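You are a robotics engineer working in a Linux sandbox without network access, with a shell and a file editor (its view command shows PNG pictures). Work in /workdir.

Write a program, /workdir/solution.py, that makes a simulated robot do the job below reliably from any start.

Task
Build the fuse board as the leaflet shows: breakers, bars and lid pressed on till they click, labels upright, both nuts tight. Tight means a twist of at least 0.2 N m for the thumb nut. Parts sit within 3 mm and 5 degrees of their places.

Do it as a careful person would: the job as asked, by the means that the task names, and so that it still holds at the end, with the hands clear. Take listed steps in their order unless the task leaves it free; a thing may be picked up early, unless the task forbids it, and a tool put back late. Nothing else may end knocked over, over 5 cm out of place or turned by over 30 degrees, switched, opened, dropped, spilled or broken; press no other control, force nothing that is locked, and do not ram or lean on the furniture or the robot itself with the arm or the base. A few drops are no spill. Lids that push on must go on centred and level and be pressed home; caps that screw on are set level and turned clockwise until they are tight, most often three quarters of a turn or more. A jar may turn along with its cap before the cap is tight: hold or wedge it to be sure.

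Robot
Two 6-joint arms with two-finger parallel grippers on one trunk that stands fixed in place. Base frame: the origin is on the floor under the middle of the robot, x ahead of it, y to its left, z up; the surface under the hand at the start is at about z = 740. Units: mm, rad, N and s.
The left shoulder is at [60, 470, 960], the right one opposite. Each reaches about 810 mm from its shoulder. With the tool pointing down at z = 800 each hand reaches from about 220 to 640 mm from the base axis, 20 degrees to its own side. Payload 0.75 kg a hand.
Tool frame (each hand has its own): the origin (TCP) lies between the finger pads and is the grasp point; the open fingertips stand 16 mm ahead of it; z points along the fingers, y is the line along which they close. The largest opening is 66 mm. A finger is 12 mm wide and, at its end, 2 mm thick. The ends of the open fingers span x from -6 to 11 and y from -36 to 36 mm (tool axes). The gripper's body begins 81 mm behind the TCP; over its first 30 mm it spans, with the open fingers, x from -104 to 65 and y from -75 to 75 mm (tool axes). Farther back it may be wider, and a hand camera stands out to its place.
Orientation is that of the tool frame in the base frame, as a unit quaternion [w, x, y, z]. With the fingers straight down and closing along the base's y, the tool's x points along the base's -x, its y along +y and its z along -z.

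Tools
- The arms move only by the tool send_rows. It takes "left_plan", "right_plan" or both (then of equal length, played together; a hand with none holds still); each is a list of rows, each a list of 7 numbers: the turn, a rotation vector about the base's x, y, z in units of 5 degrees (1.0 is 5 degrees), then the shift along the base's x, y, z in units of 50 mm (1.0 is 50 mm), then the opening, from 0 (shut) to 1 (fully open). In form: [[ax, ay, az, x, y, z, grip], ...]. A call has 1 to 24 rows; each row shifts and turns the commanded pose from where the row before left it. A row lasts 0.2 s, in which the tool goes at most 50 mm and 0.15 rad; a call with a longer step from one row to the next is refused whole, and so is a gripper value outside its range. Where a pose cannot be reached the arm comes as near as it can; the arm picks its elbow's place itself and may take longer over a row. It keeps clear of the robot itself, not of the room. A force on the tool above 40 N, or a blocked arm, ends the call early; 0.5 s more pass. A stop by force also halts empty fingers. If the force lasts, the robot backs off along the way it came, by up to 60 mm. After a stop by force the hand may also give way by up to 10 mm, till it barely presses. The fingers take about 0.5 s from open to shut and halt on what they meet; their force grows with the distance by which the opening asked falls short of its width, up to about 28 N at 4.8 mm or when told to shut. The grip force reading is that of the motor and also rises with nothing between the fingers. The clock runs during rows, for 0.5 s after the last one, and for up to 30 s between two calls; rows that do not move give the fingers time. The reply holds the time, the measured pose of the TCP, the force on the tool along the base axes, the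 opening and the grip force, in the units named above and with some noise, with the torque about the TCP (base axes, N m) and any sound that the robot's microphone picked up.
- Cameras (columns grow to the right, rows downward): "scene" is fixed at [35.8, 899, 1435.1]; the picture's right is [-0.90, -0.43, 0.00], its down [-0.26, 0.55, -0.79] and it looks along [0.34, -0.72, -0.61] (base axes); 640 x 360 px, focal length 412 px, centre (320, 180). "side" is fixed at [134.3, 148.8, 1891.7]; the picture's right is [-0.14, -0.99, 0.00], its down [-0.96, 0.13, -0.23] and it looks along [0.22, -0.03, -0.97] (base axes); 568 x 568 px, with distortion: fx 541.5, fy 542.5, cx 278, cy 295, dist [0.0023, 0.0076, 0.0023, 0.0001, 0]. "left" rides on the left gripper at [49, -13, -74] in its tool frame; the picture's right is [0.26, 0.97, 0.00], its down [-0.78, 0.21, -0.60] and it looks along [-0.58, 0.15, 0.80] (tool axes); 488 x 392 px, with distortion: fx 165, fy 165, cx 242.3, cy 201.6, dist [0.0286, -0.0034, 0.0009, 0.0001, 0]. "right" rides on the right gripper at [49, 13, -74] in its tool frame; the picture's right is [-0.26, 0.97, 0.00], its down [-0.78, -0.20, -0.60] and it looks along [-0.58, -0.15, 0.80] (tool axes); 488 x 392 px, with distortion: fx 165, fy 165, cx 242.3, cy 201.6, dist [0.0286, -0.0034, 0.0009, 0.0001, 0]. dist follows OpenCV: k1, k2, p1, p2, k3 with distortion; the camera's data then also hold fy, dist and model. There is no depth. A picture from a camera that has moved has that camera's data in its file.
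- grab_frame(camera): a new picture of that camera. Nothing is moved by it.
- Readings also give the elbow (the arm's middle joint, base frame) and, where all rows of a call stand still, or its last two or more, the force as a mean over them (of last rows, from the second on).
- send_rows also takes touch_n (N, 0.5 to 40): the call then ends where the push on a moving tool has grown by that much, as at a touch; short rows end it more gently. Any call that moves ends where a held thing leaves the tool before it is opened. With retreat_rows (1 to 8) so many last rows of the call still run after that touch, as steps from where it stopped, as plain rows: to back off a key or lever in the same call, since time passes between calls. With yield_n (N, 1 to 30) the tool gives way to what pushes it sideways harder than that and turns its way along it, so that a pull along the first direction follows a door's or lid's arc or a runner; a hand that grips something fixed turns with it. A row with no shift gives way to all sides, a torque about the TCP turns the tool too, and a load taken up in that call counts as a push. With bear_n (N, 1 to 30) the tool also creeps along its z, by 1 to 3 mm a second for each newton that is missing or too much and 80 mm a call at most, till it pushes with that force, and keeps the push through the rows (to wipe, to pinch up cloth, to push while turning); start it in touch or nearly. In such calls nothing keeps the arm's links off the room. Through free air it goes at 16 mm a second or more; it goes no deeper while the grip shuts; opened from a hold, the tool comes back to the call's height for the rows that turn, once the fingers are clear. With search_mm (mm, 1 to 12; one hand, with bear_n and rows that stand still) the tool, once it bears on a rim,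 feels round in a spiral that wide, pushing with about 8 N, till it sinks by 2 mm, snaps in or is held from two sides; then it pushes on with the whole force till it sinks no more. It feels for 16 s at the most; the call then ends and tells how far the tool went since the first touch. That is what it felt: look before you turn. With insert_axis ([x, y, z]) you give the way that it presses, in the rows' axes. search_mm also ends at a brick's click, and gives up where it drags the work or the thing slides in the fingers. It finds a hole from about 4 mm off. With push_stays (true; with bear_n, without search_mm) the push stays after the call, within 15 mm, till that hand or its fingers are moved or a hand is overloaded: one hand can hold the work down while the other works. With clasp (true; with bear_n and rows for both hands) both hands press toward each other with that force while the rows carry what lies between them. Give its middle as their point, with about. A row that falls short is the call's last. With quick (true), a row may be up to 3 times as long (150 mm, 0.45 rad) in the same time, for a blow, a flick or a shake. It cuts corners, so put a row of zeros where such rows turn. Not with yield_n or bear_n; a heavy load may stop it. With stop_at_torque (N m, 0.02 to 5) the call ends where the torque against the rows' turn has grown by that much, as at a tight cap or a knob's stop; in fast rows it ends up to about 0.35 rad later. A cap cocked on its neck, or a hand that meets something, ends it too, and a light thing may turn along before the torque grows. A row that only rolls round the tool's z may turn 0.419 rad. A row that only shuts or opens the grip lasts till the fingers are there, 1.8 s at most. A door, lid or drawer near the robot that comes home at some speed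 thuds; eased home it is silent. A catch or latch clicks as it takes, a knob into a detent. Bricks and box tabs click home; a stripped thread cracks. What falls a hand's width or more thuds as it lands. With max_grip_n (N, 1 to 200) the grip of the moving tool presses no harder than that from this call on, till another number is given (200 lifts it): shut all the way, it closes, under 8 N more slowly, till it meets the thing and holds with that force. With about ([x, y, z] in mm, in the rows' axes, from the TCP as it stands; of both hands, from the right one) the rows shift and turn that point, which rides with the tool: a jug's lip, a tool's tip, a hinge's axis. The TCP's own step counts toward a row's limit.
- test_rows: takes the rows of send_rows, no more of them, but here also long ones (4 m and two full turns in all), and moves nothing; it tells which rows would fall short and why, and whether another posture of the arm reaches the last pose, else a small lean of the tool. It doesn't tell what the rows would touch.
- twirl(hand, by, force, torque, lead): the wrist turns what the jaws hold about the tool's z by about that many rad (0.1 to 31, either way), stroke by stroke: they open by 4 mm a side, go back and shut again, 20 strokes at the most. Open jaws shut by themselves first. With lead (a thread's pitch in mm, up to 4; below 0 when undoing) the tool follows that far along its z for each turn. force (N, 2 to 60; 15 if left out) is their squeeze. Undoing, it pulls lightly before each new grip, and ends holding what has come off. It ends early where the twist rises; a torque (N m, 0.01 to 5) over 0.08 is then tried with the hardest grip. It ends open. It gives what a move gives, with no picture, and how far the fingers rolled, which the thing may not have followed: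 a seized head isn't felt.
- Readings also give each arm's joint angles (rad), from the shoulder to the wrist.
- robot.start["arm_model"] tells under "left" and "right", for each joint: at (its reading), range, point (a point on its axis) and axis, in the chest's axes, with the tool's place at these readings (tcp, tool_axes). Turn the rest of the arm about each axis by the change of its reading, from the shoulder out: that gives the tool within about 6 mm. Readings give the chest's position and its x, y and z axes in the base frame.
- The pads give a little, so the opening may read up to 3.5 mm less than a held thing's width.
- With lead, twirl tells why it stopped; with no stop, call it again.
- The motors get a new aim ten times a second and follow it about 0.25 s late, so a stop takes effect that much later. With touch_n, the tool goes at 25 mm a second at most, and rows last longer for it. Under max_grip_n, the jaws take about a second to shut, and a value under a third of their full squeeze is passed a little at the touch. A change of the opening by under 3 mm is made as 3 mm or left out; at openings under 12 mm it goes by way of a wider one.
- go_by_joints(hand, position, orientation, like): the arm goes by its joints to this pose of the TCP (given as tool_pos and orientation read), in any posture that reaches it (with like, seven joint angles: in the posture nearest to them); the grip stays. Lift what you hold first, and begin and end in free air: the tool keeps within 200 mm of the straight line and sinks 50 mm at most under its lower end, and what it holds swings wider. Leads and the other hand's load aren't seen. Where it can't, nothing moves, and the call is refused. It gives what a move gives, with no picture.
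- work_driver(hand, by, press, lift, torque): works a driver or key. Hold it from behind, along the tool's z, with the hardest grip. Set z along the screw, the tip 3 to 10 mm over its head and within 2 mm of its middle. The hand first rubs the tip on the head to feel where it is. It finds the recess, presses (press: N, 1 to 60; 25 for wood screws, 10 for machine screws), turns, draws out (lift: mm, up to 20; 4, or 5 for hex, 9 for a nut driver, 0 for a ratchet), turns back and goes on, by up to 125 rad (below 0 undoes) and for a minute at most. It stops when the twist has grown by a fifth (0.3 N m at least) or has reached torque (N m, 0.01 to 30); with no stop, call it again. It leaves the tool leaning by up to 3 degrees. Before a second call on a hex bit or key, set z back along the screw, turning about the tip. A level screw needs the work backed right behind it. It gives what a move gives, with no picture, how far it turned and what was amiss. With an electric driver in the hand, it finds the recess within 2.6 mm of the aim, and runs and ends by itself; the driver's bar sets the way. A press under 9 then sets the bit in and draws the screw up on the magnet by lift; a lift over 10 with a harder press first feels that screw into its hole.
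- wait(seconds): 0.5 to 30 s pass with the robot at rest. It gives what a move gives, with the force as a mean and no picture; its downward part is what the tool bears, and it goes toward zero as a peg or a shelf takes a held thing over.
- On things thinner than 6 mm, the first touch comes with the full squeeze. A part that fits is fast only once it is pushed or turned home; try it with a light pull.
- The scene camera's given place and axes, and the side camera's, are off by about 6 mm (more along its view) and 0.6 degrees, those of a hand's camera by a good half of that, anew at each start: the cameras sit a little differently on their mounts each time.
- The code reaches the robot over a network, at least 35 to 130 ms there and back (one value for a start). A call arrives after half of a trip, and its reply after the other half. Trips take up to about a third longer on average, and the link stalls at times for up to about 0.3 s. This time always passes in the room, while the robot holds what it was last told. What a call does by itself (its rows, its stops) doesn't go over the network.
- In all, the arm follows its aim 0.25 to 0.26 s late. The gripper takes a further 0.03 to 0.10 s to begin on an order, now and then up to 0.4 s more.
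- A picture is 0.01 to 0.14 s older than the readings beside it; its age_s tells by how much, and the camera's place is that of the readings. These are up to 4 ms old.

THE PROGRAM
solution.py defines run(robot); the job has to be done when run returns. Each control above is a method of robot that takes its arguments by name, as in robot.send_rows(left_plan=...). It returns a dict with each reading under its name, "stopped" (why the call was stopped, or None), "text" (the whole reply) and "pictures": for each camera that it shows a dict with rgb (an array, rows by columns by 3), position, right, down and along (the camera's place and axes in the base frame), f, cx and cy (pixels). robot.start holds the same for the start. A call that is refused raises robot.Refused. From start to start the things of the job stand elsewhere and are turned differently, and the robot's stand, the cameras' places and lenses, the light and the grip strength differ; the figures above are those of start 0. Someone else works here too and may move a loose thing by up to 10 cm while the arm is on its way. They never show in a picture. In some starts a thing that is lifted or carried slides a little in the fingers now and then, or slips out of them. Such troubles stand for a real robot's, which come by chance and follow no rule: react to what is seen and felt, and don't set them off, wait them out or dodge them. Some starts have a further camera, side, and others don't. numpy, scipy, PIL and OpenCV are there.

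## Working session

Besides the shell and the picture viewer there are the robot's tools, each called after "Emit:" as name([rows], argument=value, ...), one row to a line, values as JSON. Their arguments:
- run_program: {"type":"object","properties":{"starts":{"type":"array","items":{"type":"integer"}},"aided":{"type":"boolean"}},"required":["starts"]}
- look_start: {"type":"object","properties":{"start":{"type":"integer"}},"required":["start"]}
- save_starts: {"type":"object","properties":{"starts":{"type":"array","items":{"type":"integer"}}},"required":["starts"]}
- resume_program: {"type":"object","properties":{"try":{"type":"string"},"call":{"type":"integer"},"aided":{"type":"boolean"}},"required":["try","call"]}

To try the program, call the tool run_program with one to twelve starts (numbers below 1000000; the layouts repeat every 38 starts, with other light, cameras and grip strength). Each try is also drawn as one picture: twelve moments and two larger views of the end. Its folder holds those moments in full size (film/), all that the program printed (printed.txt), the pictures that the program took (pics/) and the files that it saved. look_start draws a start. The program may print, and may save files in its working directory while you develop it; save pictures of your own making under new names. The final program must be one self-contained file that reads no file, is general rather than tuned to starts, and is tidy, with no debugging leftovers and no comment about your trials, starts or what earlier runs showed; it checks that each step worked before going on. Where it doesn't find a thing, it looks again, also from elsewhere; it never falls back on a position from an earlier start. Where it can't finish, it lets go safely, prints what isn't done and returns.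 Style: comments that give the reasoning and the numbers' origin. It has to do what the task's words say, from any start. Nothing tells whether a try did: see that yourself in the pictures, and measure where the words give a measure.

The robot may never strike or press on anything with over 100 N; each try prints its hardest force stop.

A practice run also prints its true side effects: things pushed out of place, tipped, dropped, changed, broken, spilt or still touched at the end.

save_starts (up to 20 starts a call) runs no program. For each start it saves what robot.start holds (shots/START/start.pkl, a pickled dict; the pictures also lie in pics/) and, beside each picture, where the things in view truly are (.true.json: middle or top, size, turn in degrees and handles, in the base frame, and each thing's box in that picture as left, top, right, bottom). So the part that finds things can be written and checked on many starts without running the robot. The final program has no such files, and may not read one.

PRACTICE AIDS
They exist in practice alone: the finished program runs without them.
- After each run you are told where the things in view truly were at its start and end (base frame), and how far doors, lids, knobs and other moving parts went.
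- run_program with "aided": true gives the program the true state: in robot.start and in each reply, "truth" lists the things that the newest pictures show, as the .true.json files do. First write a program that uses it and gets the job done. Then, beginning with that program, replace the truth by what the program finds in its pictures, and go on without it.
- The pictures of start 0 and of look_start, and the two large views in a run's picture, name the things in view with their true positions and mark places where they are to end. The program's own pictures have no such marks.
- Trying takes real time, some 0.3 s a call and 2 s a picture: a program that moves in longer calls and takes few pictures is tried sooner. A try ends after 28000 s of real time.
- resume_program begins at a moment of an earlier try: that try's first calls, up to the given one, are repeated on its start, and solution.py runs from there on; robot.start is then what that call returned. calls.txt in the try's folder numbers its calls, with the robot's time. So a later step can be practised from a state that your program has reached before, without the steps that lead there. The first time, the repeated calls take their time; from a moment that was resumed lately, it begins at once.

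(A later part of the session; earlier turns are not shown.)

```bash
cd /workdir; cat src/10_base.py src/20_shape.py src/25_parts.py
```

```text
import collections
import contextlib
import functools
import itertools
import re

import cv2
import numpy as np
from scipy.spatial import ConvexHull
from scipy.spatial.transform import Rotation

X, Y, Z = np.eye(3)
DEG = np.pi / 180
norm = np.linalg.norm
dice = np.random.default_rng(0)


# ---------------------------------------------------------------- poses

def rot(vector):
    """Matrix of a rotation vector, or matrices of several."""
    vector = np.asarray(vector, float)
    return cv2.Rodrigues(vector)[0] if vector.ndim == 1 else Rotation.from_rotvec(vector).as_matrix()


def turn_of(R):
    """Rotation vector of a matrix, or of the matrix in a pose."""
    return Rotation.from_matrix(R[..., :3, :3]).as_rotvec()


def pose(R=np.eye(3), p=(0, 0, 0)):
    """A pose as a 4 x 4 matrix. This and the functions below also take stacks of poses."""
    T = np.zeros(np.broadcast_shapes(np.shape(R)[:-2], np.shape(p)[:-1]) + (4, 4))
    T[..., :3, :3], T[..., :3, 3], T[..., 3, 3] = R, p, 1
    return T


def inv(T):
    R = T[..., :3, :3].swapaxes(-1, -2)
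    return pose(R, -(R @ T[..., :3, 3:])[..., 0])


def place(T, points):
    """Points carried by a pose."""
    shift = T[:3, 3] if T.ndim == 2 else T[:, None, :3, 3] if np.ndim(points) > 1 else T[:, :3, 3]
    return points @ T[..., :3, :3].swapaxes(-1, -2) + shift


def nudged(T, step):
    """A pose shifted by step[:3] and turned about its own origin by step[3:], in the outer frame's axes."""
    return pose(rot(step[..., 3:]) @ T[..., :3, :3], T[..., :3, 3] + step[..., :3])


def shifted(T, shift):
    return pose(T[..., :3, :3], T[..., :3, 3] + shift)


def gap(A, B):
    """The step that nudges A into B."""
    return np.r_[B[:3, 3] - A[:3, 3], turn_of(B[:3, :3] @ A[:3, :3].T)]


def unit(v):
    return v / np.maximum(norm(v, axis=-1, keepdims=True), 1e-9)


def dot(a, b):
    return np.einsum('...i,...i', a, b)


def spreads(shift, degrees):
    """Six standard deviations of a pose, from one or three in mm and one or three in degrees."""
    return np.r_[np.broadcast_to(shift, 3), np.broadcast_to(degrees, 3) * DEG]


def climb(score, starts, spread, rounds, keep=12, brood=40, settle=lambda poses: poses):
    """Random search for the poses that score best: the leaders breed in ever smaller steps. Best first."""
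    poses, marks = starts, score(starts)
    for k in range(rounds):
        leaders = np.argsort(-marks)[:keep]
        parents = np.repeat(poses[leaders], brood, 0)
        young = settle(nudged(parents, dice.normal(size=(len(parents), 6)) * spread * 0.65 ** k))
        poses, marks = np.vstack([poses[leaders], young]), np.r_[marks[leaders], score(young)]
    return poses[np.argsort(-marks)]


# ---------------------------------------------------------------- shapes

# Colours (RGB) of faces that look up, in a picture whose colour cast has been taken out.
PAINT = {
    'none': (120, 120, 120), 'mat': (77, 107, 93), 'wood': (175, 145, 108), 'white': (205, 206, 208),
    'black': (42, 42, 41), 'red': (188, 60, 55), 'yellow': (235, 210, 68), 'orange': (208, 124, 58),
    'blue': (68, 108, 190), 'green': (72, 155, 92), 'grey': (140, 147, 157), 'copper': (180, 115, 66),
    'brass': (170, 136, 42), 'steel': (160, 162, 165), 'smoke': (81, 94, 84), 'hole': (14, 14, 14),
    'mirror': (130, 130, 60),
}
COLOUR = {name: k for k, name in enumerate(PAINT)}
RGB = np.array(list(PAINT.values()), np.float32)
MOST_FACES = 14


def box(xs, ys, zs, colour, solid=True):
    """A box by its spans; a lone number is a width about zero. What isn't solid is only print on a face."""
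    spans = [(-s / 2, s / 2) if np.isscalar(s) else s for s in (xs, ys, zs)]
    return np.array(list(itertools.product(*spans)), float), colour, solid


def rod(a, b, across, span, colour, axis=2, solid=True):
    """A cylinder along an axis as a prism of 12 sides, whose flats and corners miss the circle alike."""
    angle = np.arange(12) * np.pi / 6
    ring = np.c_[np.cos(angle), np.sin(angle)] * across / 2 * 1.017 + (a, b)
    return np.vstack([np.insert(ring, axis, end, 1) for end in span]), colour, solid


class Shape:
    """A union of convex pieces, with points along its edges, which are what is sought in pictures."""

    def __init__(self, pieces, step=2.5):
        self.corners = [corners for corners, _, _ in pieces]
        self.colour = np.array([COLOUR[colour] for _, colour, _ in pieces])
        self.solid = np.array([solid for _, _, solid in pieces])
        self.step = step
        self.faces = [self.faces_of(corners) for corners in self.corners]
        self.count = np.array([len(faces) for faces in self.faces])
        self.planes = np.array([np.resize(faces, (MOST_FACES, 4)) for faces in self.faces], np.float32)
        spans = [np.c_[corners.min(0), corners.max(0)] for corners in self.corners]
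        self.boxes = np.array([list(itertools.product(*span)) for span in spans])
        everything = np.vstack([c for c, solid in zip(self.corners, self.solid) if solid])
        self.hull = everything[ConvexHull(everything).vertices]
        self.middle = (everything.min(0) + everything.max(0)) / 2
        self.radius = norm(self.hull - self.middle, axis=1).max()
        self.sample_edges()
        self.sample_faces()
        self.skin = np.vstack([self.hull, self.points[::max(1, len(self.points) // 90)]])

    @staticmethod
    def faces_of(corners):
        planes = ConvexHull(corners).equations
        return planes[np.unique(planes.round(4) + 0.0, axis=0, return_index=True)[1]]

    def heights(self, points):
        """How far each point lies outside each piece, by its nearest face; below zero it is inside."""
        flat = self.planes.reshape(-1, 4)
        return (points @ flat[:, :3].T + flat[:, 3]).reshape(-1, *self.planes.shape[:2]).max(2)

    def outside(self, points):
        """How far each point is from the shape, at least."""
        return self.heights(points)[:, self.solid].min(1)

    def colour_at(self, points):
        """Colour of the last piece that holds each point, or -1."""
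        inside = self.heights(points) < 0
        last = inside.shape[1] - 1 - inside[:, ::-1].argmax(1)
        return np.where(inside.any(1), self.colour[last], -1)

    def sample_edges(self):
        rows, first = [], 0
        for corners, faces in zip(self.corners, self.faces):
            touching = np.abs(corners @ faces[:, :3].T + faces[:, 3]) < 1e-3
            for f, g in itertools.combinations(range(len(faces)), 2):
                ends = np.flatnonzero(touching[:, f] & touching[:, g])
                if len(ends) == 2:
                    length = norm(corners[ends[0]] - corners[ends[1]])
                    n = int(length / self.step + 0.8) if length < 1 else max(1, round(length / self.step))
                    rows += [(*(ends + first), (k + .5) / n, length / n, *faces[f, :3], *faces[g, :3])
                             for k in range(n)]
            first += len(corners)
        rows = np.array(rows)
        corners = np.vstack(self.corners)
        a, b = corners[rows[:, 0].astype(int)], corners[rows[:, 1].astype(int)]
        points, n1, n2 = a + (b - a) * rows[:, 2:3], rows[:, 4:7], rows[:, 7:10]
        # The four quarters round an edge tell a true edge from a buried one or a seam in a plain face.
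        own, one, two, out = (self.colour_at(points + 0.03 * (s * n1 + t * n2))
                              for s, t in ((-1, -1), (1, -1), (-1, 1), (1, 1)))
        buried = (one >= 0) & (two >= 0) & (out >= 0)
        seam = (out < 0) & (((one == own) & (two < 0)) | ((two == own) & (one < 0)))
        smooth = dot(n1, n2) > 0.8
        keep = ~buried & (~seam | smooth)
        keep &= np.isin(np.arange(len(rows)), np.unique(points.round(2), axis=0, return_index=True)[1])
        self.recipe = rows[keep, :3]
        self.points, self.along, self.lengths = points[keep], unit(b - a)[keep], rows[keep, 3]
        self.n1, self.n2, self.smooth = n1[keep], n2[keep], smooth[keep]
        self.hollow = (out >= 0)[keep]

    def sample_faces(self, wanted=170):
        """Spots on the outside, each with its normal, its colour and the area that it stands for."""
        hulls = [ConvexHull(corners) for corners in self.corners]
        triangles = np.vstack([hull.points[hull.simplices] for hull in hulls])
        normals = np.vstack([hull.equations[:, :3] for hull in hulls])
        areas = norm(np.cross(triangles[:, 1] - triangles[:, 0], triangles[:, 2] - triangles[:, 0]), axis=1) / 2
        # Small pieces, which tell a part's way round, get more than their share of spots.
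        share = np.sqrt(areas) / np.sqrt(areas).sum()
        chosen = np.searchsorted(np.cumsum(share), (np.arange(wanted) + 0.5) / wanted)
        spots = np.einsum('kj,kji->ki', dice.dirichlet((2, 2, 2), wanted), triangles[chosen])
        outside = self.colour_at(spots + 0.05 * normals[chosen]) < 0
        chosen, self.spots = chosen[outside], spots[outside]
        self.facing, self.areas = normals[chosen], (areas / share / wanted)[chosen]
        self.tints = self.colour_at(self.spots - 0.01 * self.facing)


# ---------------------------------------------------------------- the things of the job
# All places are given in the housing's frame: its origin is in the middle of the housing's underside, on the
# mat; x points away from the robot, y to its left. A part's own frame is that of its seat, with the origin in
# the middle of its underside. The sizes (mm) were measured by fitting these shapes to hand camera pictures.

FLOOR, WALL_TOP, SILL, BOSS_TOP, STUD_TOP = 4, 28, 8, 20, 73
STUDS, NOTCHES, SOCKETS = (122, -122), (70, 0, -70), (48, -48)
NOTCH_X, SOCKET_X, TROUGH_X, TROUGH_FLOOR = -85.3, 63.7, -50.4, 29
MAT = (-232, 106.6), (-404, 463), (-8, 0)
TABLE = (-271, 420), (-566, 640), (-38, -8)
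NOSE_TOP, COVER_TOP, FIN_X, NUT_HEIGHT = 67.3, 34.4, 54.8, 16


def both(span):
    return span, (-span[1], -span[0])


def fence(xs, ys, zs, thick, colour):
    """Four walls whose outsides span xs and ys."""
    return [box((xs[0], xs[0] + thick), ys, zs, colour), box((xs[1] - thick, xs[1]), ys, zs, colour),
            box(xs, (ys[0], ys[0] + thick), zs, colour), box(xs, (ys[1] - thick, ys[1]), zs, colour)]


def housing_pieces():
    front, ends = (-87, -83.7), [140] + [y + side for y in NOTCHES for side in (11.6, -11.6)] + [-140]
    trough = (TROUGH_X - 8.6, TROUGH_X + 8.6), (-85.7, 85.7)
    pieces = [box(174, 280, (0, FLOOR), 'white'), box((83.7, 87), 280, (0, WALL_TOP), 'white'),
              box(front, 280, (0, SILL), 'white'), box(35.6, 180.8, (FLOOR, 11.4), 'steel'),
              box(*trough, (FLOOR, TROUGH_FLOOR), 'white'), *fence(*trough, (TROUGH_FLOOR, 37.3), 2.5, 'white')]
    pieces += [box(front, ends[k:k + 2], (0, WALL_TOP), 'white') for k in (0, 2, 4, 6)]
    pieces += [box(174, ys, (0, WALL_TOP), 'white') for ys in both((136.7, 140))]
    pieces += [box(39.2, ys, (FLOOR, 21.2), 'black') for ys in both((90.4, 97.6))]
    for y in STUDS:
        pieces += [rod(0, y, 18, (FLOOR, BOSS_TOP), 'white'), rod(0, y, 6, (BOSS_TOP, STUD_TOP), 'white')]
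    for y, colour in zip(SOCKETS, ('blue', 'green')):
        pieces += fence((SOCKET_X - 10, SOCKET_X + 10), (y - 31, y + 31), (FLOOR, 12.8), 2, colour)
    return pieces


def module_pieces(slots, colour):
    """A module for the rail, whose slots are 18 mm apart. Its label is on the far side, its lever on the near."""
    width = 18 * slots - 1.5
    pieces = [box(80.7, width, (7.4, 47.3), 'white'), box(44.2, width, (47.3, NOSE_TOP), colour)]
    pieces += [box(xs, width, (0, 7.4), 'white') for xs in both((18.3, 40.35))]
    if colour != 'grey':
        pieces += [box((-13.4, -6.4), width - 4, (NOSE_TOP, 75.7), 'black'),
                   box((7.9, 18.3), width - 0.3, (NOSE_TOP, NOSE_TOP + 0.1), 'white', solid=False)]
    return pieces


def bar_pieces(colour):
    return ([box(13.4, 55.5, (0, 26.4), colour), box(7.8, 52, (26.4, 33.4), 'brass')]
            + [rod(0, 10.3 * k, 5.9, (33.4, 33.6), 'white', solid=False) for k in range(-2, 3)])


def cover_pieces():
    plate = (COVER_TOP - 2.5, COVER_TOP)
    pieces = [box(174, ys, plate, 'white') for ys in both((90.3, 139.8))]
    pieces += [box(xs, 279.6, plate, 'white') for xs in both((23.3, 87))]
    pieces += fence((-87, 87), (-139.8, 139.8), (0, COVER_TOP), 3, 'white')
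    pieces += fence((-25.8, 25.8), (-92.8, 92.8), (COVER_TOP, 39.5), 2.5, 'white')
    pieces += [box(xs, 61.7, (COVER_TOP, 47.6), 'white') for xs in both((FIN_X - 4.2, FIN_X + 4.2))]
    return pieces + [rod(0, y, 7.4, (COVER_TOP - 1, COVER_TOP + 0.1), 'hole', solid=False) for y in STUDS]


def comb_pieces():
    copper = (22.6, 23.8)
    return ([box(9.8, 163, (0, 22.6), 'white'), box(8, 161, copper, 'copper')]
            + [box((4, 21.1), (y - 3.6, y + 3.6), copper, 'copper') for y in range(-63, 64, 18)])


def leaflet_pieces():
    """Room, in steps, for an A3 card that leans back by 30 degrees; the origin is in the middle of its foot."""
    return [box((10 * k, 200), 480, (0, 17 * (k + 1)), 'white') for k in range(15)]


def finger_pieces(side):
    """A finger in the tool's frame, with y counted from its pad."""
    def slab(*levels):
        return np.array([(x, side * y, z) for xs, ys, z in levels for x in xs for y in ys], float), 'black', True
    waist = (-20.7, 17.8), (5, 23.1), -35
    return ([slab(((-2.35, 7.55), (0, 1.4), 15.75), waist)],
            [slab(waist, ((-28.5, 18), (6.5, 24), -57)), box(41, (7 * side, 24.5 * side), (-85, -56), 'black'),
             rod(17, -48, 22, (3.5 * side, 25.5 * side), 'black', axis=1)])


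MODULES = {'main': (2, 'red'), 'trip': (2, 'yellow'), 'orange': (1, 'orange'), 'blue': (1, 'blue'),
           'green': (1, 'green'), 'blank': (1, 'grey')}
SHAPES = {
    'housing': Shape(housing_pieces(), 3.5), 'leaflet': Shape(leaflet_pieces(), 100),
    'mat': Shape([box(*MAT, 'mat')], 8), 'table': Shape([box(*TABLE, 'wood')], 10),
    **{kind: Shape(module_pieces(*sort), 2) for kind, sort in MODULES.items()},
    'neutral': Shape(bar_pieces('blue'), 2), 'earth': Shape(bar_pieces('green'), 2),
    'grommet': Shape([box(xs, 28.5, (0, 22.4), 'black') for xs in both((2.4, 6.3))]
                     + [box(4.8, 22, (3, 22.4), 'black')], 1.5),
    'sleeve': Shape([rod(0, 0, 15.8, (0, 39.8), 'black'), rod(0, 0, 9.3, (-0.1, 39.9), 'hole', solid=False)], 1.5),
    'nut': Shape([rod(0, 0, 25.3, (0, NUT_HEIGHT), 'mirror'),
                  rod(0, 0, 25.1, (-0.1, NUT_HEIGHT + 0.1), 'brass', solid=False),
                  rod(0, 0, 5.6, (-0.2, NUT_HEIGHT + 0.2), 'hole', solid=False)], 1.5),
    'comb': Shape(comb_pieces(), 2.5), 'cover': Shape(cover_pieces(), 4),
    'lid': Shape([box(57.3, 191.2, (0, 24), 'smoke')], 4),
    # The robot keeps its hands some 25 mm off its trunk, whose top is at z = 833.
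    'trunk': Shape([box((-300, 208), 1240, (0, 862), 'black')], 200),
    'clutter': Shape([box(1000, 1500, (0, 90), 'black')], 200),
    'palm': Shape([box(46, 150, (-111, -81), 'black')], 20),
    **{('blade', side): Shape(finger_pieces(side)[0], 2) for side in (1, -1)},
    **{('knuckle', side): Shape(finger_pieces(side)[1], 20) for side in (1, -1)},
}


def slot(first, slots=1):
    """The seat of a module on the rail, whose slots are counted from the left."""
    return pose(p=(0, 81 - 18 * (first - 1) - 9 * (slots - 1), FLOOR))


# The leaflet's steps in their order: each part with its seat.
SEATS = [*[('grommet', pose(p=(NOTCH_X, y, SILL - 3))) for y in NOTCHES],
         *[(kind, pose(p=(SOCKET_X, y, FLOOR))) for kind, y in zip(('neutral', 'earth'), SOCKETS)],
         ('main', slot(1, 2)), ('trip', slot(3, 2)), ('orange', slot(5)), ('blue', slot(6)), ('blue', slot(7)),
         ('green', slot(8)), ('green', slot(9)), ('blank', slot(10)), ('comb', pose(p=(TROUGH_X, 0, TROUGH_FLOOR))),
         *[('sleeve', pose(p=(0, y, BOSS_TOP))) for y in STUDS], ('cover', pose(p=(0, 0, WALL_TOP))),
         *[('nut', pose(p=(0, y, WALL_TOP + COVER_TOP))) for y in STUDS], ('lid', pose(p=(0, 0, WALL_TOP + COVER_TOP)))]
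```

```bash
cd /workdir; cat src/30_sight.py src/35_belief.py
```

```text
# ---------------------------------------------------------------- pictures

class Frame:
    """A pose that is fixed to a parent's, or to the housing's if it has none."""

    def __init__(self, local=None, parent=None):
        self.local, self.parent = local, parent

    @property
    def T(self):
        return self.local if self.parent is None else self.parent.T @ self.local

    @property
    def mean(self):
        """All that a correction changes."""
        return self.local

    @mean.setter
    def mean(self, value):
        self.local = value

    def correct(self, step):
        self.local = nudged(self.local, step)

    def twists(self):
        """How each number of a correction moves this frame: the shift at the origin and the turn, by columns."""
        axes = np.eye(3) if self.parent is None else self.parent.T[:3, :3]
        return np.block([[axes, np.cross(self.T[:3, 3], axes.T).T], [np.zeros((3, 3)), axes]])


class Thing(Frame):
    """A frame with a shape. It is plain if that shape is exact, so that edges which pass behind it are of use."""

    def __init__(self, kind, local=None, parent=None, plain=True):
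        super().__init__(local, parent)
        self.kind, self.shape, self.plain = kind, SHAPES[kind], plain

    @property
    def middle(self):
        return place(self.T, self.shape.middle)


def camera_pose(picture):
    """Where a picture's camera is said to be in the base frame, with x to the right, y down and z along."""
    axes = np.array([picture['right'], picture['down'], picture['along']], float).T
    return pose(Rotation.from_matrix(axes).as_matrix(), picture['position'])


class View:
    """One picture, with the frame of its camera and the things that only this picture shows: the fingers."""

    def __init__(self, picture, camera, gain, riders=()):
        self.raw = np.asarray(picture['rgb'], np.uint8)
        self.height, self.width = self.raw.shape[:2]
        self.camera, self.riders = camera, list(riders)
        self.f = np.array([picture['f'], picture.get('fy', picture['f'])], float)
        self.centre = np.array([picture['cx'], picture['cy']], float)
        self.dist = np.array(picture.get('dist', np.zeros(5)), float)
        self.balance(gain)

    @property
    def T(self):
        return self.camera.T

    def balance(self, gain):
        self.gain = np.asarray(gain, np.float32)
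        self.image = cv2.GaussianBlur(self.raw * self.gain, (0, 0), 0.6)

    def freeze(self):
        """Pins the camera and its riders where they are now, so that the picture stays of use later."""
        self.camera = Frame(self.T)
        self.riders = [Thing(rider.kind, rider.T, plain=False) for rider in self.riders]

    def pixels(self, points):
        """Pixels of points in the camera's frame; those far out of view stay out of it."""
        xy = points[..., :2] / np.maximum(points[..., 2:], 1e-3)
        x, y = xy[..., 0], xy[..., 1]
        k1, k2, p1, p2, k3 = self.dist.tolist()
        xx, yy = np.minimum(x * x, 4.5), np.minimum(y * y, 4.5)
        r2 = np.minimum(xx + yy, 4.5)
        radial = 1 + r2 * (k1 + r2 * (k2 + r2 * k3))
        skew = 2 * np.clip(x * y, -2.25, 2.25)
        (fx, fy), (cx, cy) = self.f.tolist(), self.centre.tolist()
        return np.stack([(x * radial + p1 * skew + p2 * (r2 + 2 * xx)) * fx + cx,
                         (y * radial + p2 * skew + p1 * (r2 + 2 * yy)) * fy + cy], -1)

    def project(self, points):
        return self.pixels(place(inv(self.T), points))

    def slopes(self, pixels):
        """The rays through pixels, as x / z and y / z."""
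        K = np.array([[self.f[0], 0, self.centre[0]], [0, self.f[1], self.centre[1]], [0, 0, 1]])
        return cv2.undistortPoints(np.asarray(pixels, float).reshape(-1, 1, 2), K, self.dist)[:, 0]

    def shows(self, pixels, margin=3):
        u, v = pixels[..., 0], pixels[..., 1]
        return (u >= margin) & (v >= margin) & (u <= self.width - 1 - margin) & (v <= self.height - 1 - margin)

    def read(self, pixels, image=None):
        """Interpolated values at an array (rows, columns, 2) of pixels."""
        return cv2.remap(self.image if image is None else image, pixels.astype(np.float32), None,
                         cv2.INTER_LINEAR, borderMode=cv2.BORDER_REPLICATE)

    def cast_of(self, things):
        """(thing, pose in the camera's frame) for the riders and for those things whose place is known."""
        back = inv(self.T)
        return [(thing, back @ thing.T) for thing in [*things, *self.riders] if thing.local is not None]

    def render(self, things, stride):
        """Pixels of a grid, and the depth, colour and shaded tone that the things should have there."""
        grid = np.stack(np.meshgrid(np.arange(0, self.width, stride), np.arange(0, self.height, stride)), -1)
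        depth, _, colour, normal = trace(self.cast_of(things), self.slopes(grid))
        shape = grid.shape[:2]
        return grid, depth.reshape(shape), colour.reshape(shape), self.tones(colour, normal).reshape(*shape, 3)

    def tones(self, colour, normal):
        """Light comes from above: an upright face has about 0.55 of the brightness of a level one."""
        return RGB[colour] * (0.55 + 0.45 * np.clip(normal @ self.T[2, :3], -0.3, 1))[..., None]


def trace(cast, slopes):
    """Depth, index in the cast (-1 for none), colour and normal of what each ray meets first."""
    slopes = slopes.astype(np.float32)
    rays = np.c_[slopes, np.ones(len(slopes), np.float32)]
    depth = np.full(len(rays), np.inf, np.float32)
    who, colour = np.full(len(rays), -1), np.zeros(len(rays), int)
    normal = np.zeros((len(rays), 3), np.float32)
    for index, (thing, T) in enumerate(cast):
        shape = thing.shape
        corners = place(T, shape.boxes)
        flat = corners[..., :2] / np.maximum(corners[..., 2:], 0.1)
        low, high = flat.min(1), flat.max(1)
        ahead = corners[..., 2] > 0.1
        # A piece that reaches behind the camera may show anywhere, one wholly behind it nowhere.
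        low[~ahead.all(1)], high[~ahead.all(1)] = -9, 9
        low[~ahead.any(1)], high[~ahead.any(1)] = 9, -9
        near = np.flatnonzero(((slopes > low.min(0)) & (slopes < high.max(0))).all(1))
        x, y = slopes[near, :1], slopes[near, 1:]
        ray, piece = np.nonzero((x > low[:, 0]) & (x < high[:, 0]) & (y > low[:, 1]) & (y < high[:, 1]))
        ray = near[ray]
        normals = shape.planes[..., :3] @ T[:3, :3].T.astype(np.float32)
        offsets = normals @ T[:3, 3].astype(np.float32) - shape.planes[..., 3]
        for group, faces in ((shape.count[piece] <= 6, 6), (shape.count[piece] > 6, MOST_FACES)):
            r, p = ray[group], piece[group]
            if not len(r):
                continue
            rate = np.einsum('kfi,ki->kf', normals[p, :faces], rays[r])
            reach = offsets[p, :faces] / np.where(np.abs(rate) < 1e-9, 1e-9, rate)
            entry = np.where(rate < 0, reach, -np.inf)
            face, enter = entry.argmax(1), entry.max(1)
            hits = np.flatnonzero((enter < np.where(rate >= 0, reach, np.inf).min(1)) & (enter > 0)
                                  & (enter < depth[r]))
            hits = hits[np.argsort(-enter[hits])]       # the nearest hit is written last
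            r, p = r[hits], p[hits]
            depth[r], who[r], colour[r], normal[r] = enter[hits], index, shape.colour[p], normals[p, face[hits]]
    return depth, who, colour, normal


class Edges:
    """The points on the edges of the sought things that a view should show, and the step in colour at each."""

    def __init__(self, view, things, sought):
        self.view = view
        cast = view.cast_of(things)
        self.cast, self.poses = zip(*cast)
        found = [(np.zeros(0, int), np.zeros(0, int), np.zeros((0, 3)), np.zeros((0, 3)), np.zeros(0))]
        for index, (thing, T) in enumerate(cast):
            if thing not in sought:
                continue
            shape = thing.shape
            points, eye = place(T, shape.points), inv(T)[:3, 3] - shape.points
            front1, front2 = dot(shape.n1, eye) > 0, dot(shape.n2, eye) > 0
            along = shape.along @ T[:3, :3].T
            run = (along[:, :2] - points[:, :2] * along[:, 2:] / np.maximum(points[:, 2:], 1))
            span = norm(run, axis=1) * shape.lengths * view.f[0] / np.maximum(points[:, 2], 1)
            # Points closer than 2.5 px tell the same, so they are thinned, evenly by the golden ratio.
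            spaced = np.arange(len(span)) * 0.618034 % 1 < span / 2.5
            keep = np.flatnonzero(np.where(shape.smooth, front1 != front2, front1 | front2 | shape.hollow)
                                  & spaced & (points[:, 2] > 8) & view.shows(view.pixels(points)))
            found.append((np.full(len(keep), index), keep, points[keep], along[keep], span[keep]))
        who, sample, points, along, span = (np.concatenate(column) for column in zip(*found))
        slopes = points[:, :2] / points[:, 2:]
        across = unit(along[:, :2] - slopes * along[:, 2:])[:, ::-1] * (-1, 1)
        aside = across * 1.0 / view.f[0]
        depth, met, colour, normal = (a.reshape(3, len(who), *a.shape[1:]) for a in
                                      trace(cast, np.vstack([slopes, slopes - aside, slopes + aside])))
        tones = view.tones(colour[1:], normal[1:])
        step = tones[1] - tones[0]
        plain = np.array([t.plain for t in self.cast] + [True])[met[1:]]
        hidden = np.minimum(depth[1], depth[2]) < points[:, 2] * 0.85
        crease = (dot(normal[1], normal[2]) < 0.8) | (np.abs(np.minimum(depth[1], 9e3) - depth[2]) > 6)
        # What lies behind all known things may have any colour, but is at least brighter than a black one.
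        sure = (norm(step, axis=1) > 28) & ((met[1:] >= 0).all(0) | (colour[1:] == COLOUR['black']).any(0))
        sure &= (colour[1:] != COLOUR['mirror']).all(0)
        keep = ((depth[0] > points[:, 2] - 0.6) & ((met[1] == who) | (met[2] == who)) & (sure | crease)
                & (plain | (met[1:] == who)).all(0) & ~hidden)
        self.who, self.sample = who[keep], sample[keep]
        self.expected = np.where(sure[:, None], unit(step), 0)[keep]
        self.sure = sure[keep]
        same = colour[1] == colour[2]
        self.trust = (np.where(same, np.where(sure, 0.5, 0.2), 1.0) * np.where(sure | same, 1, 0.4))[keep]
        self.local, self.heading = np.zeros((2, len(self.who), 3))
        for index in np.unique(self.who):
            mine, shape = self.who == index, self.cast[index].shape
            self.local[mine], self.heading[mine] = shape.points[self.sample[mine]], shape.along[self.sample[mine]]

    def now(self):
        """The points and their edges' directions in the camera's frame, at the present poses."""
        back = inv(self.view.T)
        self.poses = [T if thing.local is None else back @ thing.T for thing, T in zip(self.cast, self.poses)]
        T = np.array(self.poses)[self.who]
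        return (np.einsum('kij,kj->ki', T[:, :3, :3], self.local) + T[:, :3, 3],
                np.einsum('kij,kj->ki', T[:, :3, :3], self.heading))

    def aim(self):
        """Where the points should show, and the directions along and across their edges there."""
        points, along = self.now()
        start = self.view.pixels(points)
        tangent = unit(self.view.pixels(points + along * 0.2) - start)
        self.across = tangent[:, ::-1] * (-1, 1)
        return points, start, tangent

    def match(self, spread):
        """Looks across each edge, about spread px far, for the strongest near step of the right colour."""
        view = self.view
        _, start, tangent = self.aim()
        self.target, self.weight = start, np.zeros(len(start))
        if not len(start):
            return
        spread = np.broadcast_to(spread, len(start))[:, None]
        reach = np.ceil(1.3 * spread.max())
        offsets = np.arange(-reach - 1, reach + 1.1, 0.5)
        line = start[:, None] + offsets[:, None] * self.across[:, None]
        profile = sum(view.read(line + tangent[:, None] * k) for k in (-1.2, 0, 1.2)) / 3
        change = profile[:, 2:] - profile[:, :-2]
        size = np.sqrt(dot(change, change))
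        towards = dot(change, self.expected[:, None])
        strength = np.where(self.sure[:, None], towards * np.clip(towards / (size + 1e-6), 0, 1) ** 2, size)
        # Steps count relative to the brightness, so that a dark edge can stand beside a bright one.
        level = np.sqrt(profile[:, 1:-1] @ np.full(3, 1 / 3) + 20) / 11
        middle, offsets = strength[:, 1:-1], offsets[2:-2]
        peak = ((middle >= strength[:, :-2]) & (middle > strength[:, 2:]) & view.shows(line[:, 2:-2], 1)
                & (np.abs(offsets) <= 1.4 * spread))
        merit = np.sqrt(np.clip(middle / level[:, 1:-1], 0, 30)) * np.exp(-0.5 * (offsets / spread) ** 2)
        best = np.where(peak, merit, 0).argmax(1)
        k = np.arange(len(best))
        left, top, right = strength[k, best], strength[k, best + 1], strength[k, best + 2]
        shift = offsets[best] + 0.25 * np.clip((left - right) / np.minimum(left - 2 * top + right, -1e-6), -1, 1)
        self.target = start + shift[:, None] * self.across
        # Grain makes steps of up to about 3 grey levels a pixel; from 10 on an edge is beyond doubt.
        self.weight = self.trust * peak[k, best] * np.clip((top / level[k, best + 1] - 3) / 7, 0, 1)

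    def errors(self):
        """Each point's distance in px from its match, and how a twist of its thing changes that."""
        points, T = self.now()[0], self.view.T
        pull = self.across * self.view.f
        pull = np.c_[pull, -dot(pull, points[:, :2]) / points[:, 2]] / points[:, 2:] @ T[:3, :3].T
        return (dot(self.view.pixels(points) - self.target, self.across),
                np.c_[pull, np.cross(place(T, points), pull)])

    def agreement(self, thing):
        """How much edge of a thing should show, and how much of it is found within about a pixel."""
        if not len(self.who) or thing not in self.cast or thing.local is None:
            return np.zeros(2)
        mine = self.who == self.cast.index(thing)
        return np.array([self.trust[mine].sum(),
                         self.weight[mine] @ np.exp(-0.5 * (self.errors()[0][mine] / 0.8) ** 2)])

    def contrast(self, moves, blur):
        """For each move of all points in the camera's frame: how well their steps show in the blurred picture."""
        view, points = self.view, self.aim()[0]
        some = np.flatnonzero(self.sure)
        some = some[::len(some) // 260 + 1]
        soft = cv2.GaussianBlur(view.image, (0, 0), blur)
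        pixels, aside = view.pixels(place(moves, points[some]).astype(np.float32)), self.across[some] * blur
        change = view.read(pixels + aside, soft) - view.read(pixels - aside, soft)
        towards = dot(change, self.expected[some])
        clear = np.tanh(towards / 50) * (towards ** 2 / (dot(change, change) + 1))
        return (clear * view.shows(pixels)) @ self.trust[some] / max(self.trust[some].sum(), 1e-6)


# ---------------------------------------------------------------- what is known, and how well

class Belief:
    """A Kalman filter over the corrections of frames. The frames hold the means; this holds their covariance."""

    def __init__(self):
        self.slots, self.P, self.moved = {}, np.zeros((0, 0)), np.zeros(0)

    def admit(self, frame, spread, pivot=None):
        """Takes a frame in, or forgets all that was known of it, and leaves it uncertain by spread."""
        if frame not in self.slots:
            self.slots[frame] = slice(len(self.P), len(self.P) + len(spread))
            self.P, self.moved = np.pad(self.P, (0, len(spread))), np.pad(self.moved, (0, len(spread)))
        slot = self.slots[frame]
        self.P[slot], self.P[:, slot] = 0, 0
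        self.loosen(frame, spread, pivot)

    def loosen(self, frame, spread, pivot=None):
        """Adds to a frame's doubt. It may have turned about its origin, or about a pivot in its parent's frame."""
        slot, root = self.slots[frame], np.diag(spread)
        if pivot is not None:
            root[:3, 3:] = np.cross(root[3:, 3:], frame.local[:3, 3] - pivot).T
        self.P[slot, slot] += root @ root.T

    def fade(self, frame, kept, spread):
        """Keeps only a share of what is known of each of a frame's numbers; the rest is drawn anew."""
        slot = self.slots[frame]
        self.P[slot] *= kept[:, None]
        self.P[:, slot] *= kept
        self.loosen(frame, spread * np.sqrt(1 - kept ** 2))

    def memory(self):
        return self.P.copy(), {frame: frame.mean for frame in self.slots}

    def recall(self, memory):
        self.P, self.moved[:] = memory[0].copy(), 0
        for frame, mean in memory[1].items():
            frame.mean = mean

    def twists(self, frame):
        """How each unknown moves a frame, through its own pose or those of its parents."""
        J = np.zeros((6, len(self.P)))
        while frame is not None:
            if frame in self.slots:
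                J[:, self.slots[frame]] = frame.twists()
            frame = frame.parent
        return J

    def doubt(self, frame, other, point):
        """The standard deviation in mm of a point on one frame, seen from another."""
        J = self.twists(frame) - self.twists(other)
        J = J[:3] + np.cross(J[3:].T, point).T
        return np.sqrt(np.trace(J @ self.P @ J.T))

    def apply(self, step):
        for frame, slot in self.slots.items():
            if frame.local is not None:
                frame.correct(step[slot])
        self.moved += step

    def lead(self, frame, other, T):
        """Starts the next fit with frame at pose T relative to other, by the likeliest corrections."""
        for _ in range(3):
            J, p = self.twists(frame) - self.twists(other), frame.T[:3, 3]
            J[:3] += np.cross(J[3:].T, p).T
            slack = np.diag(spreads(0.3, 0.1) ** 2)
            self.apply(self.P @ J.T @ np.linalg.solve(J @ self.P @ J.T + slack, gap(frame.T, other.T @ T)))

    def seek(self, view, things, sought, step, tries=1500):
        """A coarse search for things that move as one, over all the poses that their doubt allows."""
        edges, frame = Edges(view, things, sought), sought[0]
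        if edges.sure.sum() < 25:
            return 0
        J, back = self.twists(frame) - self.twists(view.camera), inv(view.T)
        J[:3] += np.cross(J[3:].T, view.T[:3, 3]).T
        J = np.kron(np.eye(2), back[:3, :3]) @ J
        root = np.linalg.cholesky(J @ self.P @ J.T + 1e-10 * np.eye(6))
        leaders, width = np.zeros((1, 6)), np.median(self.widths(edges, 60))
        for k in range(6):
            parents = leaders[np.arange(tries // 3 if k else tries) % len(leaders)]
            draws = np.vstack([leaders, parents + step * dice.normal(size=parents.shape)])
            moves = pose(rot(draws @ root[3:].T), draws @ root[:3].T)
            marks = edges.contrast(moves, np.clip(width * step / 5, 1.2, 7)) - 0.003 * dot(draws, draws)
            leaders, step = draws[np.argsort(-marks)[:24 >> k // 2]], step * (0.55 if k else 0.35)
        self.lead(frame, view.camera, moves[marks.argmax()] @ back @ frame.T)
        return marks.max()

    def fit(self, views, things, sought, widest=10.0, rounds=3):
        """Corrects all frames till the edges of the sought things lie on those in the views. Returns the edges."""
        eye, H = np.eye(len(self.P)), np.zeros_like(self.P)
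        for k in range(rounds):
            if k in (0, rounds - 1):
                edges = [Edges(view, things, sought) for view in views]
            # The search is as wide as a point's place is in doubt, and narrows to 1.7 px in the last round.
            widths = [1.7 * (self.widths(e, widest) / 1.7) ** (1 - k / (rounds - 1)) for e in edges]
            for e, width in zip(edges, widths):
                e.match(width)
            for _ in range(3):
                H, b = np.zeros_like(self.P), np.zeros(len(self.P))
                for e, width in zip(edges, widths):
                    self.gather(e, width, H, b)
                self.apply(np.linalg.solve(eye + self.P @ H, self.P @ (b + H @ self.moved)) - self.moved)
        self.P = np.linalg.solve(eye + self.P @ H, self.P)
        self.P = (self.P + self.P.T) / 2
        self.moved[:] = 0
        return edges

    def widths(self, edges, widest):
        edges.target = edges.aim()[1]
        J, camera = edges.errors()[1], self.twists(edges.view.camera)
        variance = np.zeros(len(J))
        for index in np.unique(edges.who):
            D, mine = self.twists(edges.cast[index]) - camera, edges.who == index
            variance[mine] = dot(J[mine] @ (D @ self.P @ D.T), J[mine])
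        return np.clip(2 * np.sqrt(variance + 0.6), 1.7, widest)

    def gather(self, edges, width, H, b):
        """Adds one picture's share to the normal equations, thing by thing."""
        (error, J), camera = edges.errors(), self.twists(edges.view.camera)
        # Neighbouring points err alike, so each counts as if good to 0.7 px; far matches count ever less.
        weight = edges.weight / 0.7 ** 2 / (1 + (error / (0.5 * width)) ** 2) ** 2
        for index in np.unique(edges.who):
            thing, mine = edges.cast[index], edges.who == index
            D = self.twists(thing) - camera
            info, push = J[mine].T @ (J[mine] * weight[mine, None]), -J[mine].T @ (weight * error)[mine]
            # Light and the shapes' faults bias a thing's edges as a whole, by about 0.15 mm.
            bias = np.diag([0.15] * 3 + [0.15 / thing.shape.radius] * 3)
            bias[:3, 3:] = np.cross(thing.middle, bias[3:, 3:]).T
            damp = np.linalg.inv(np.eye(6) + info @ bias @ bias.T)
            H += D.T @ (damp @ info) @ D
            b += D.T @ (damp @ push)
```

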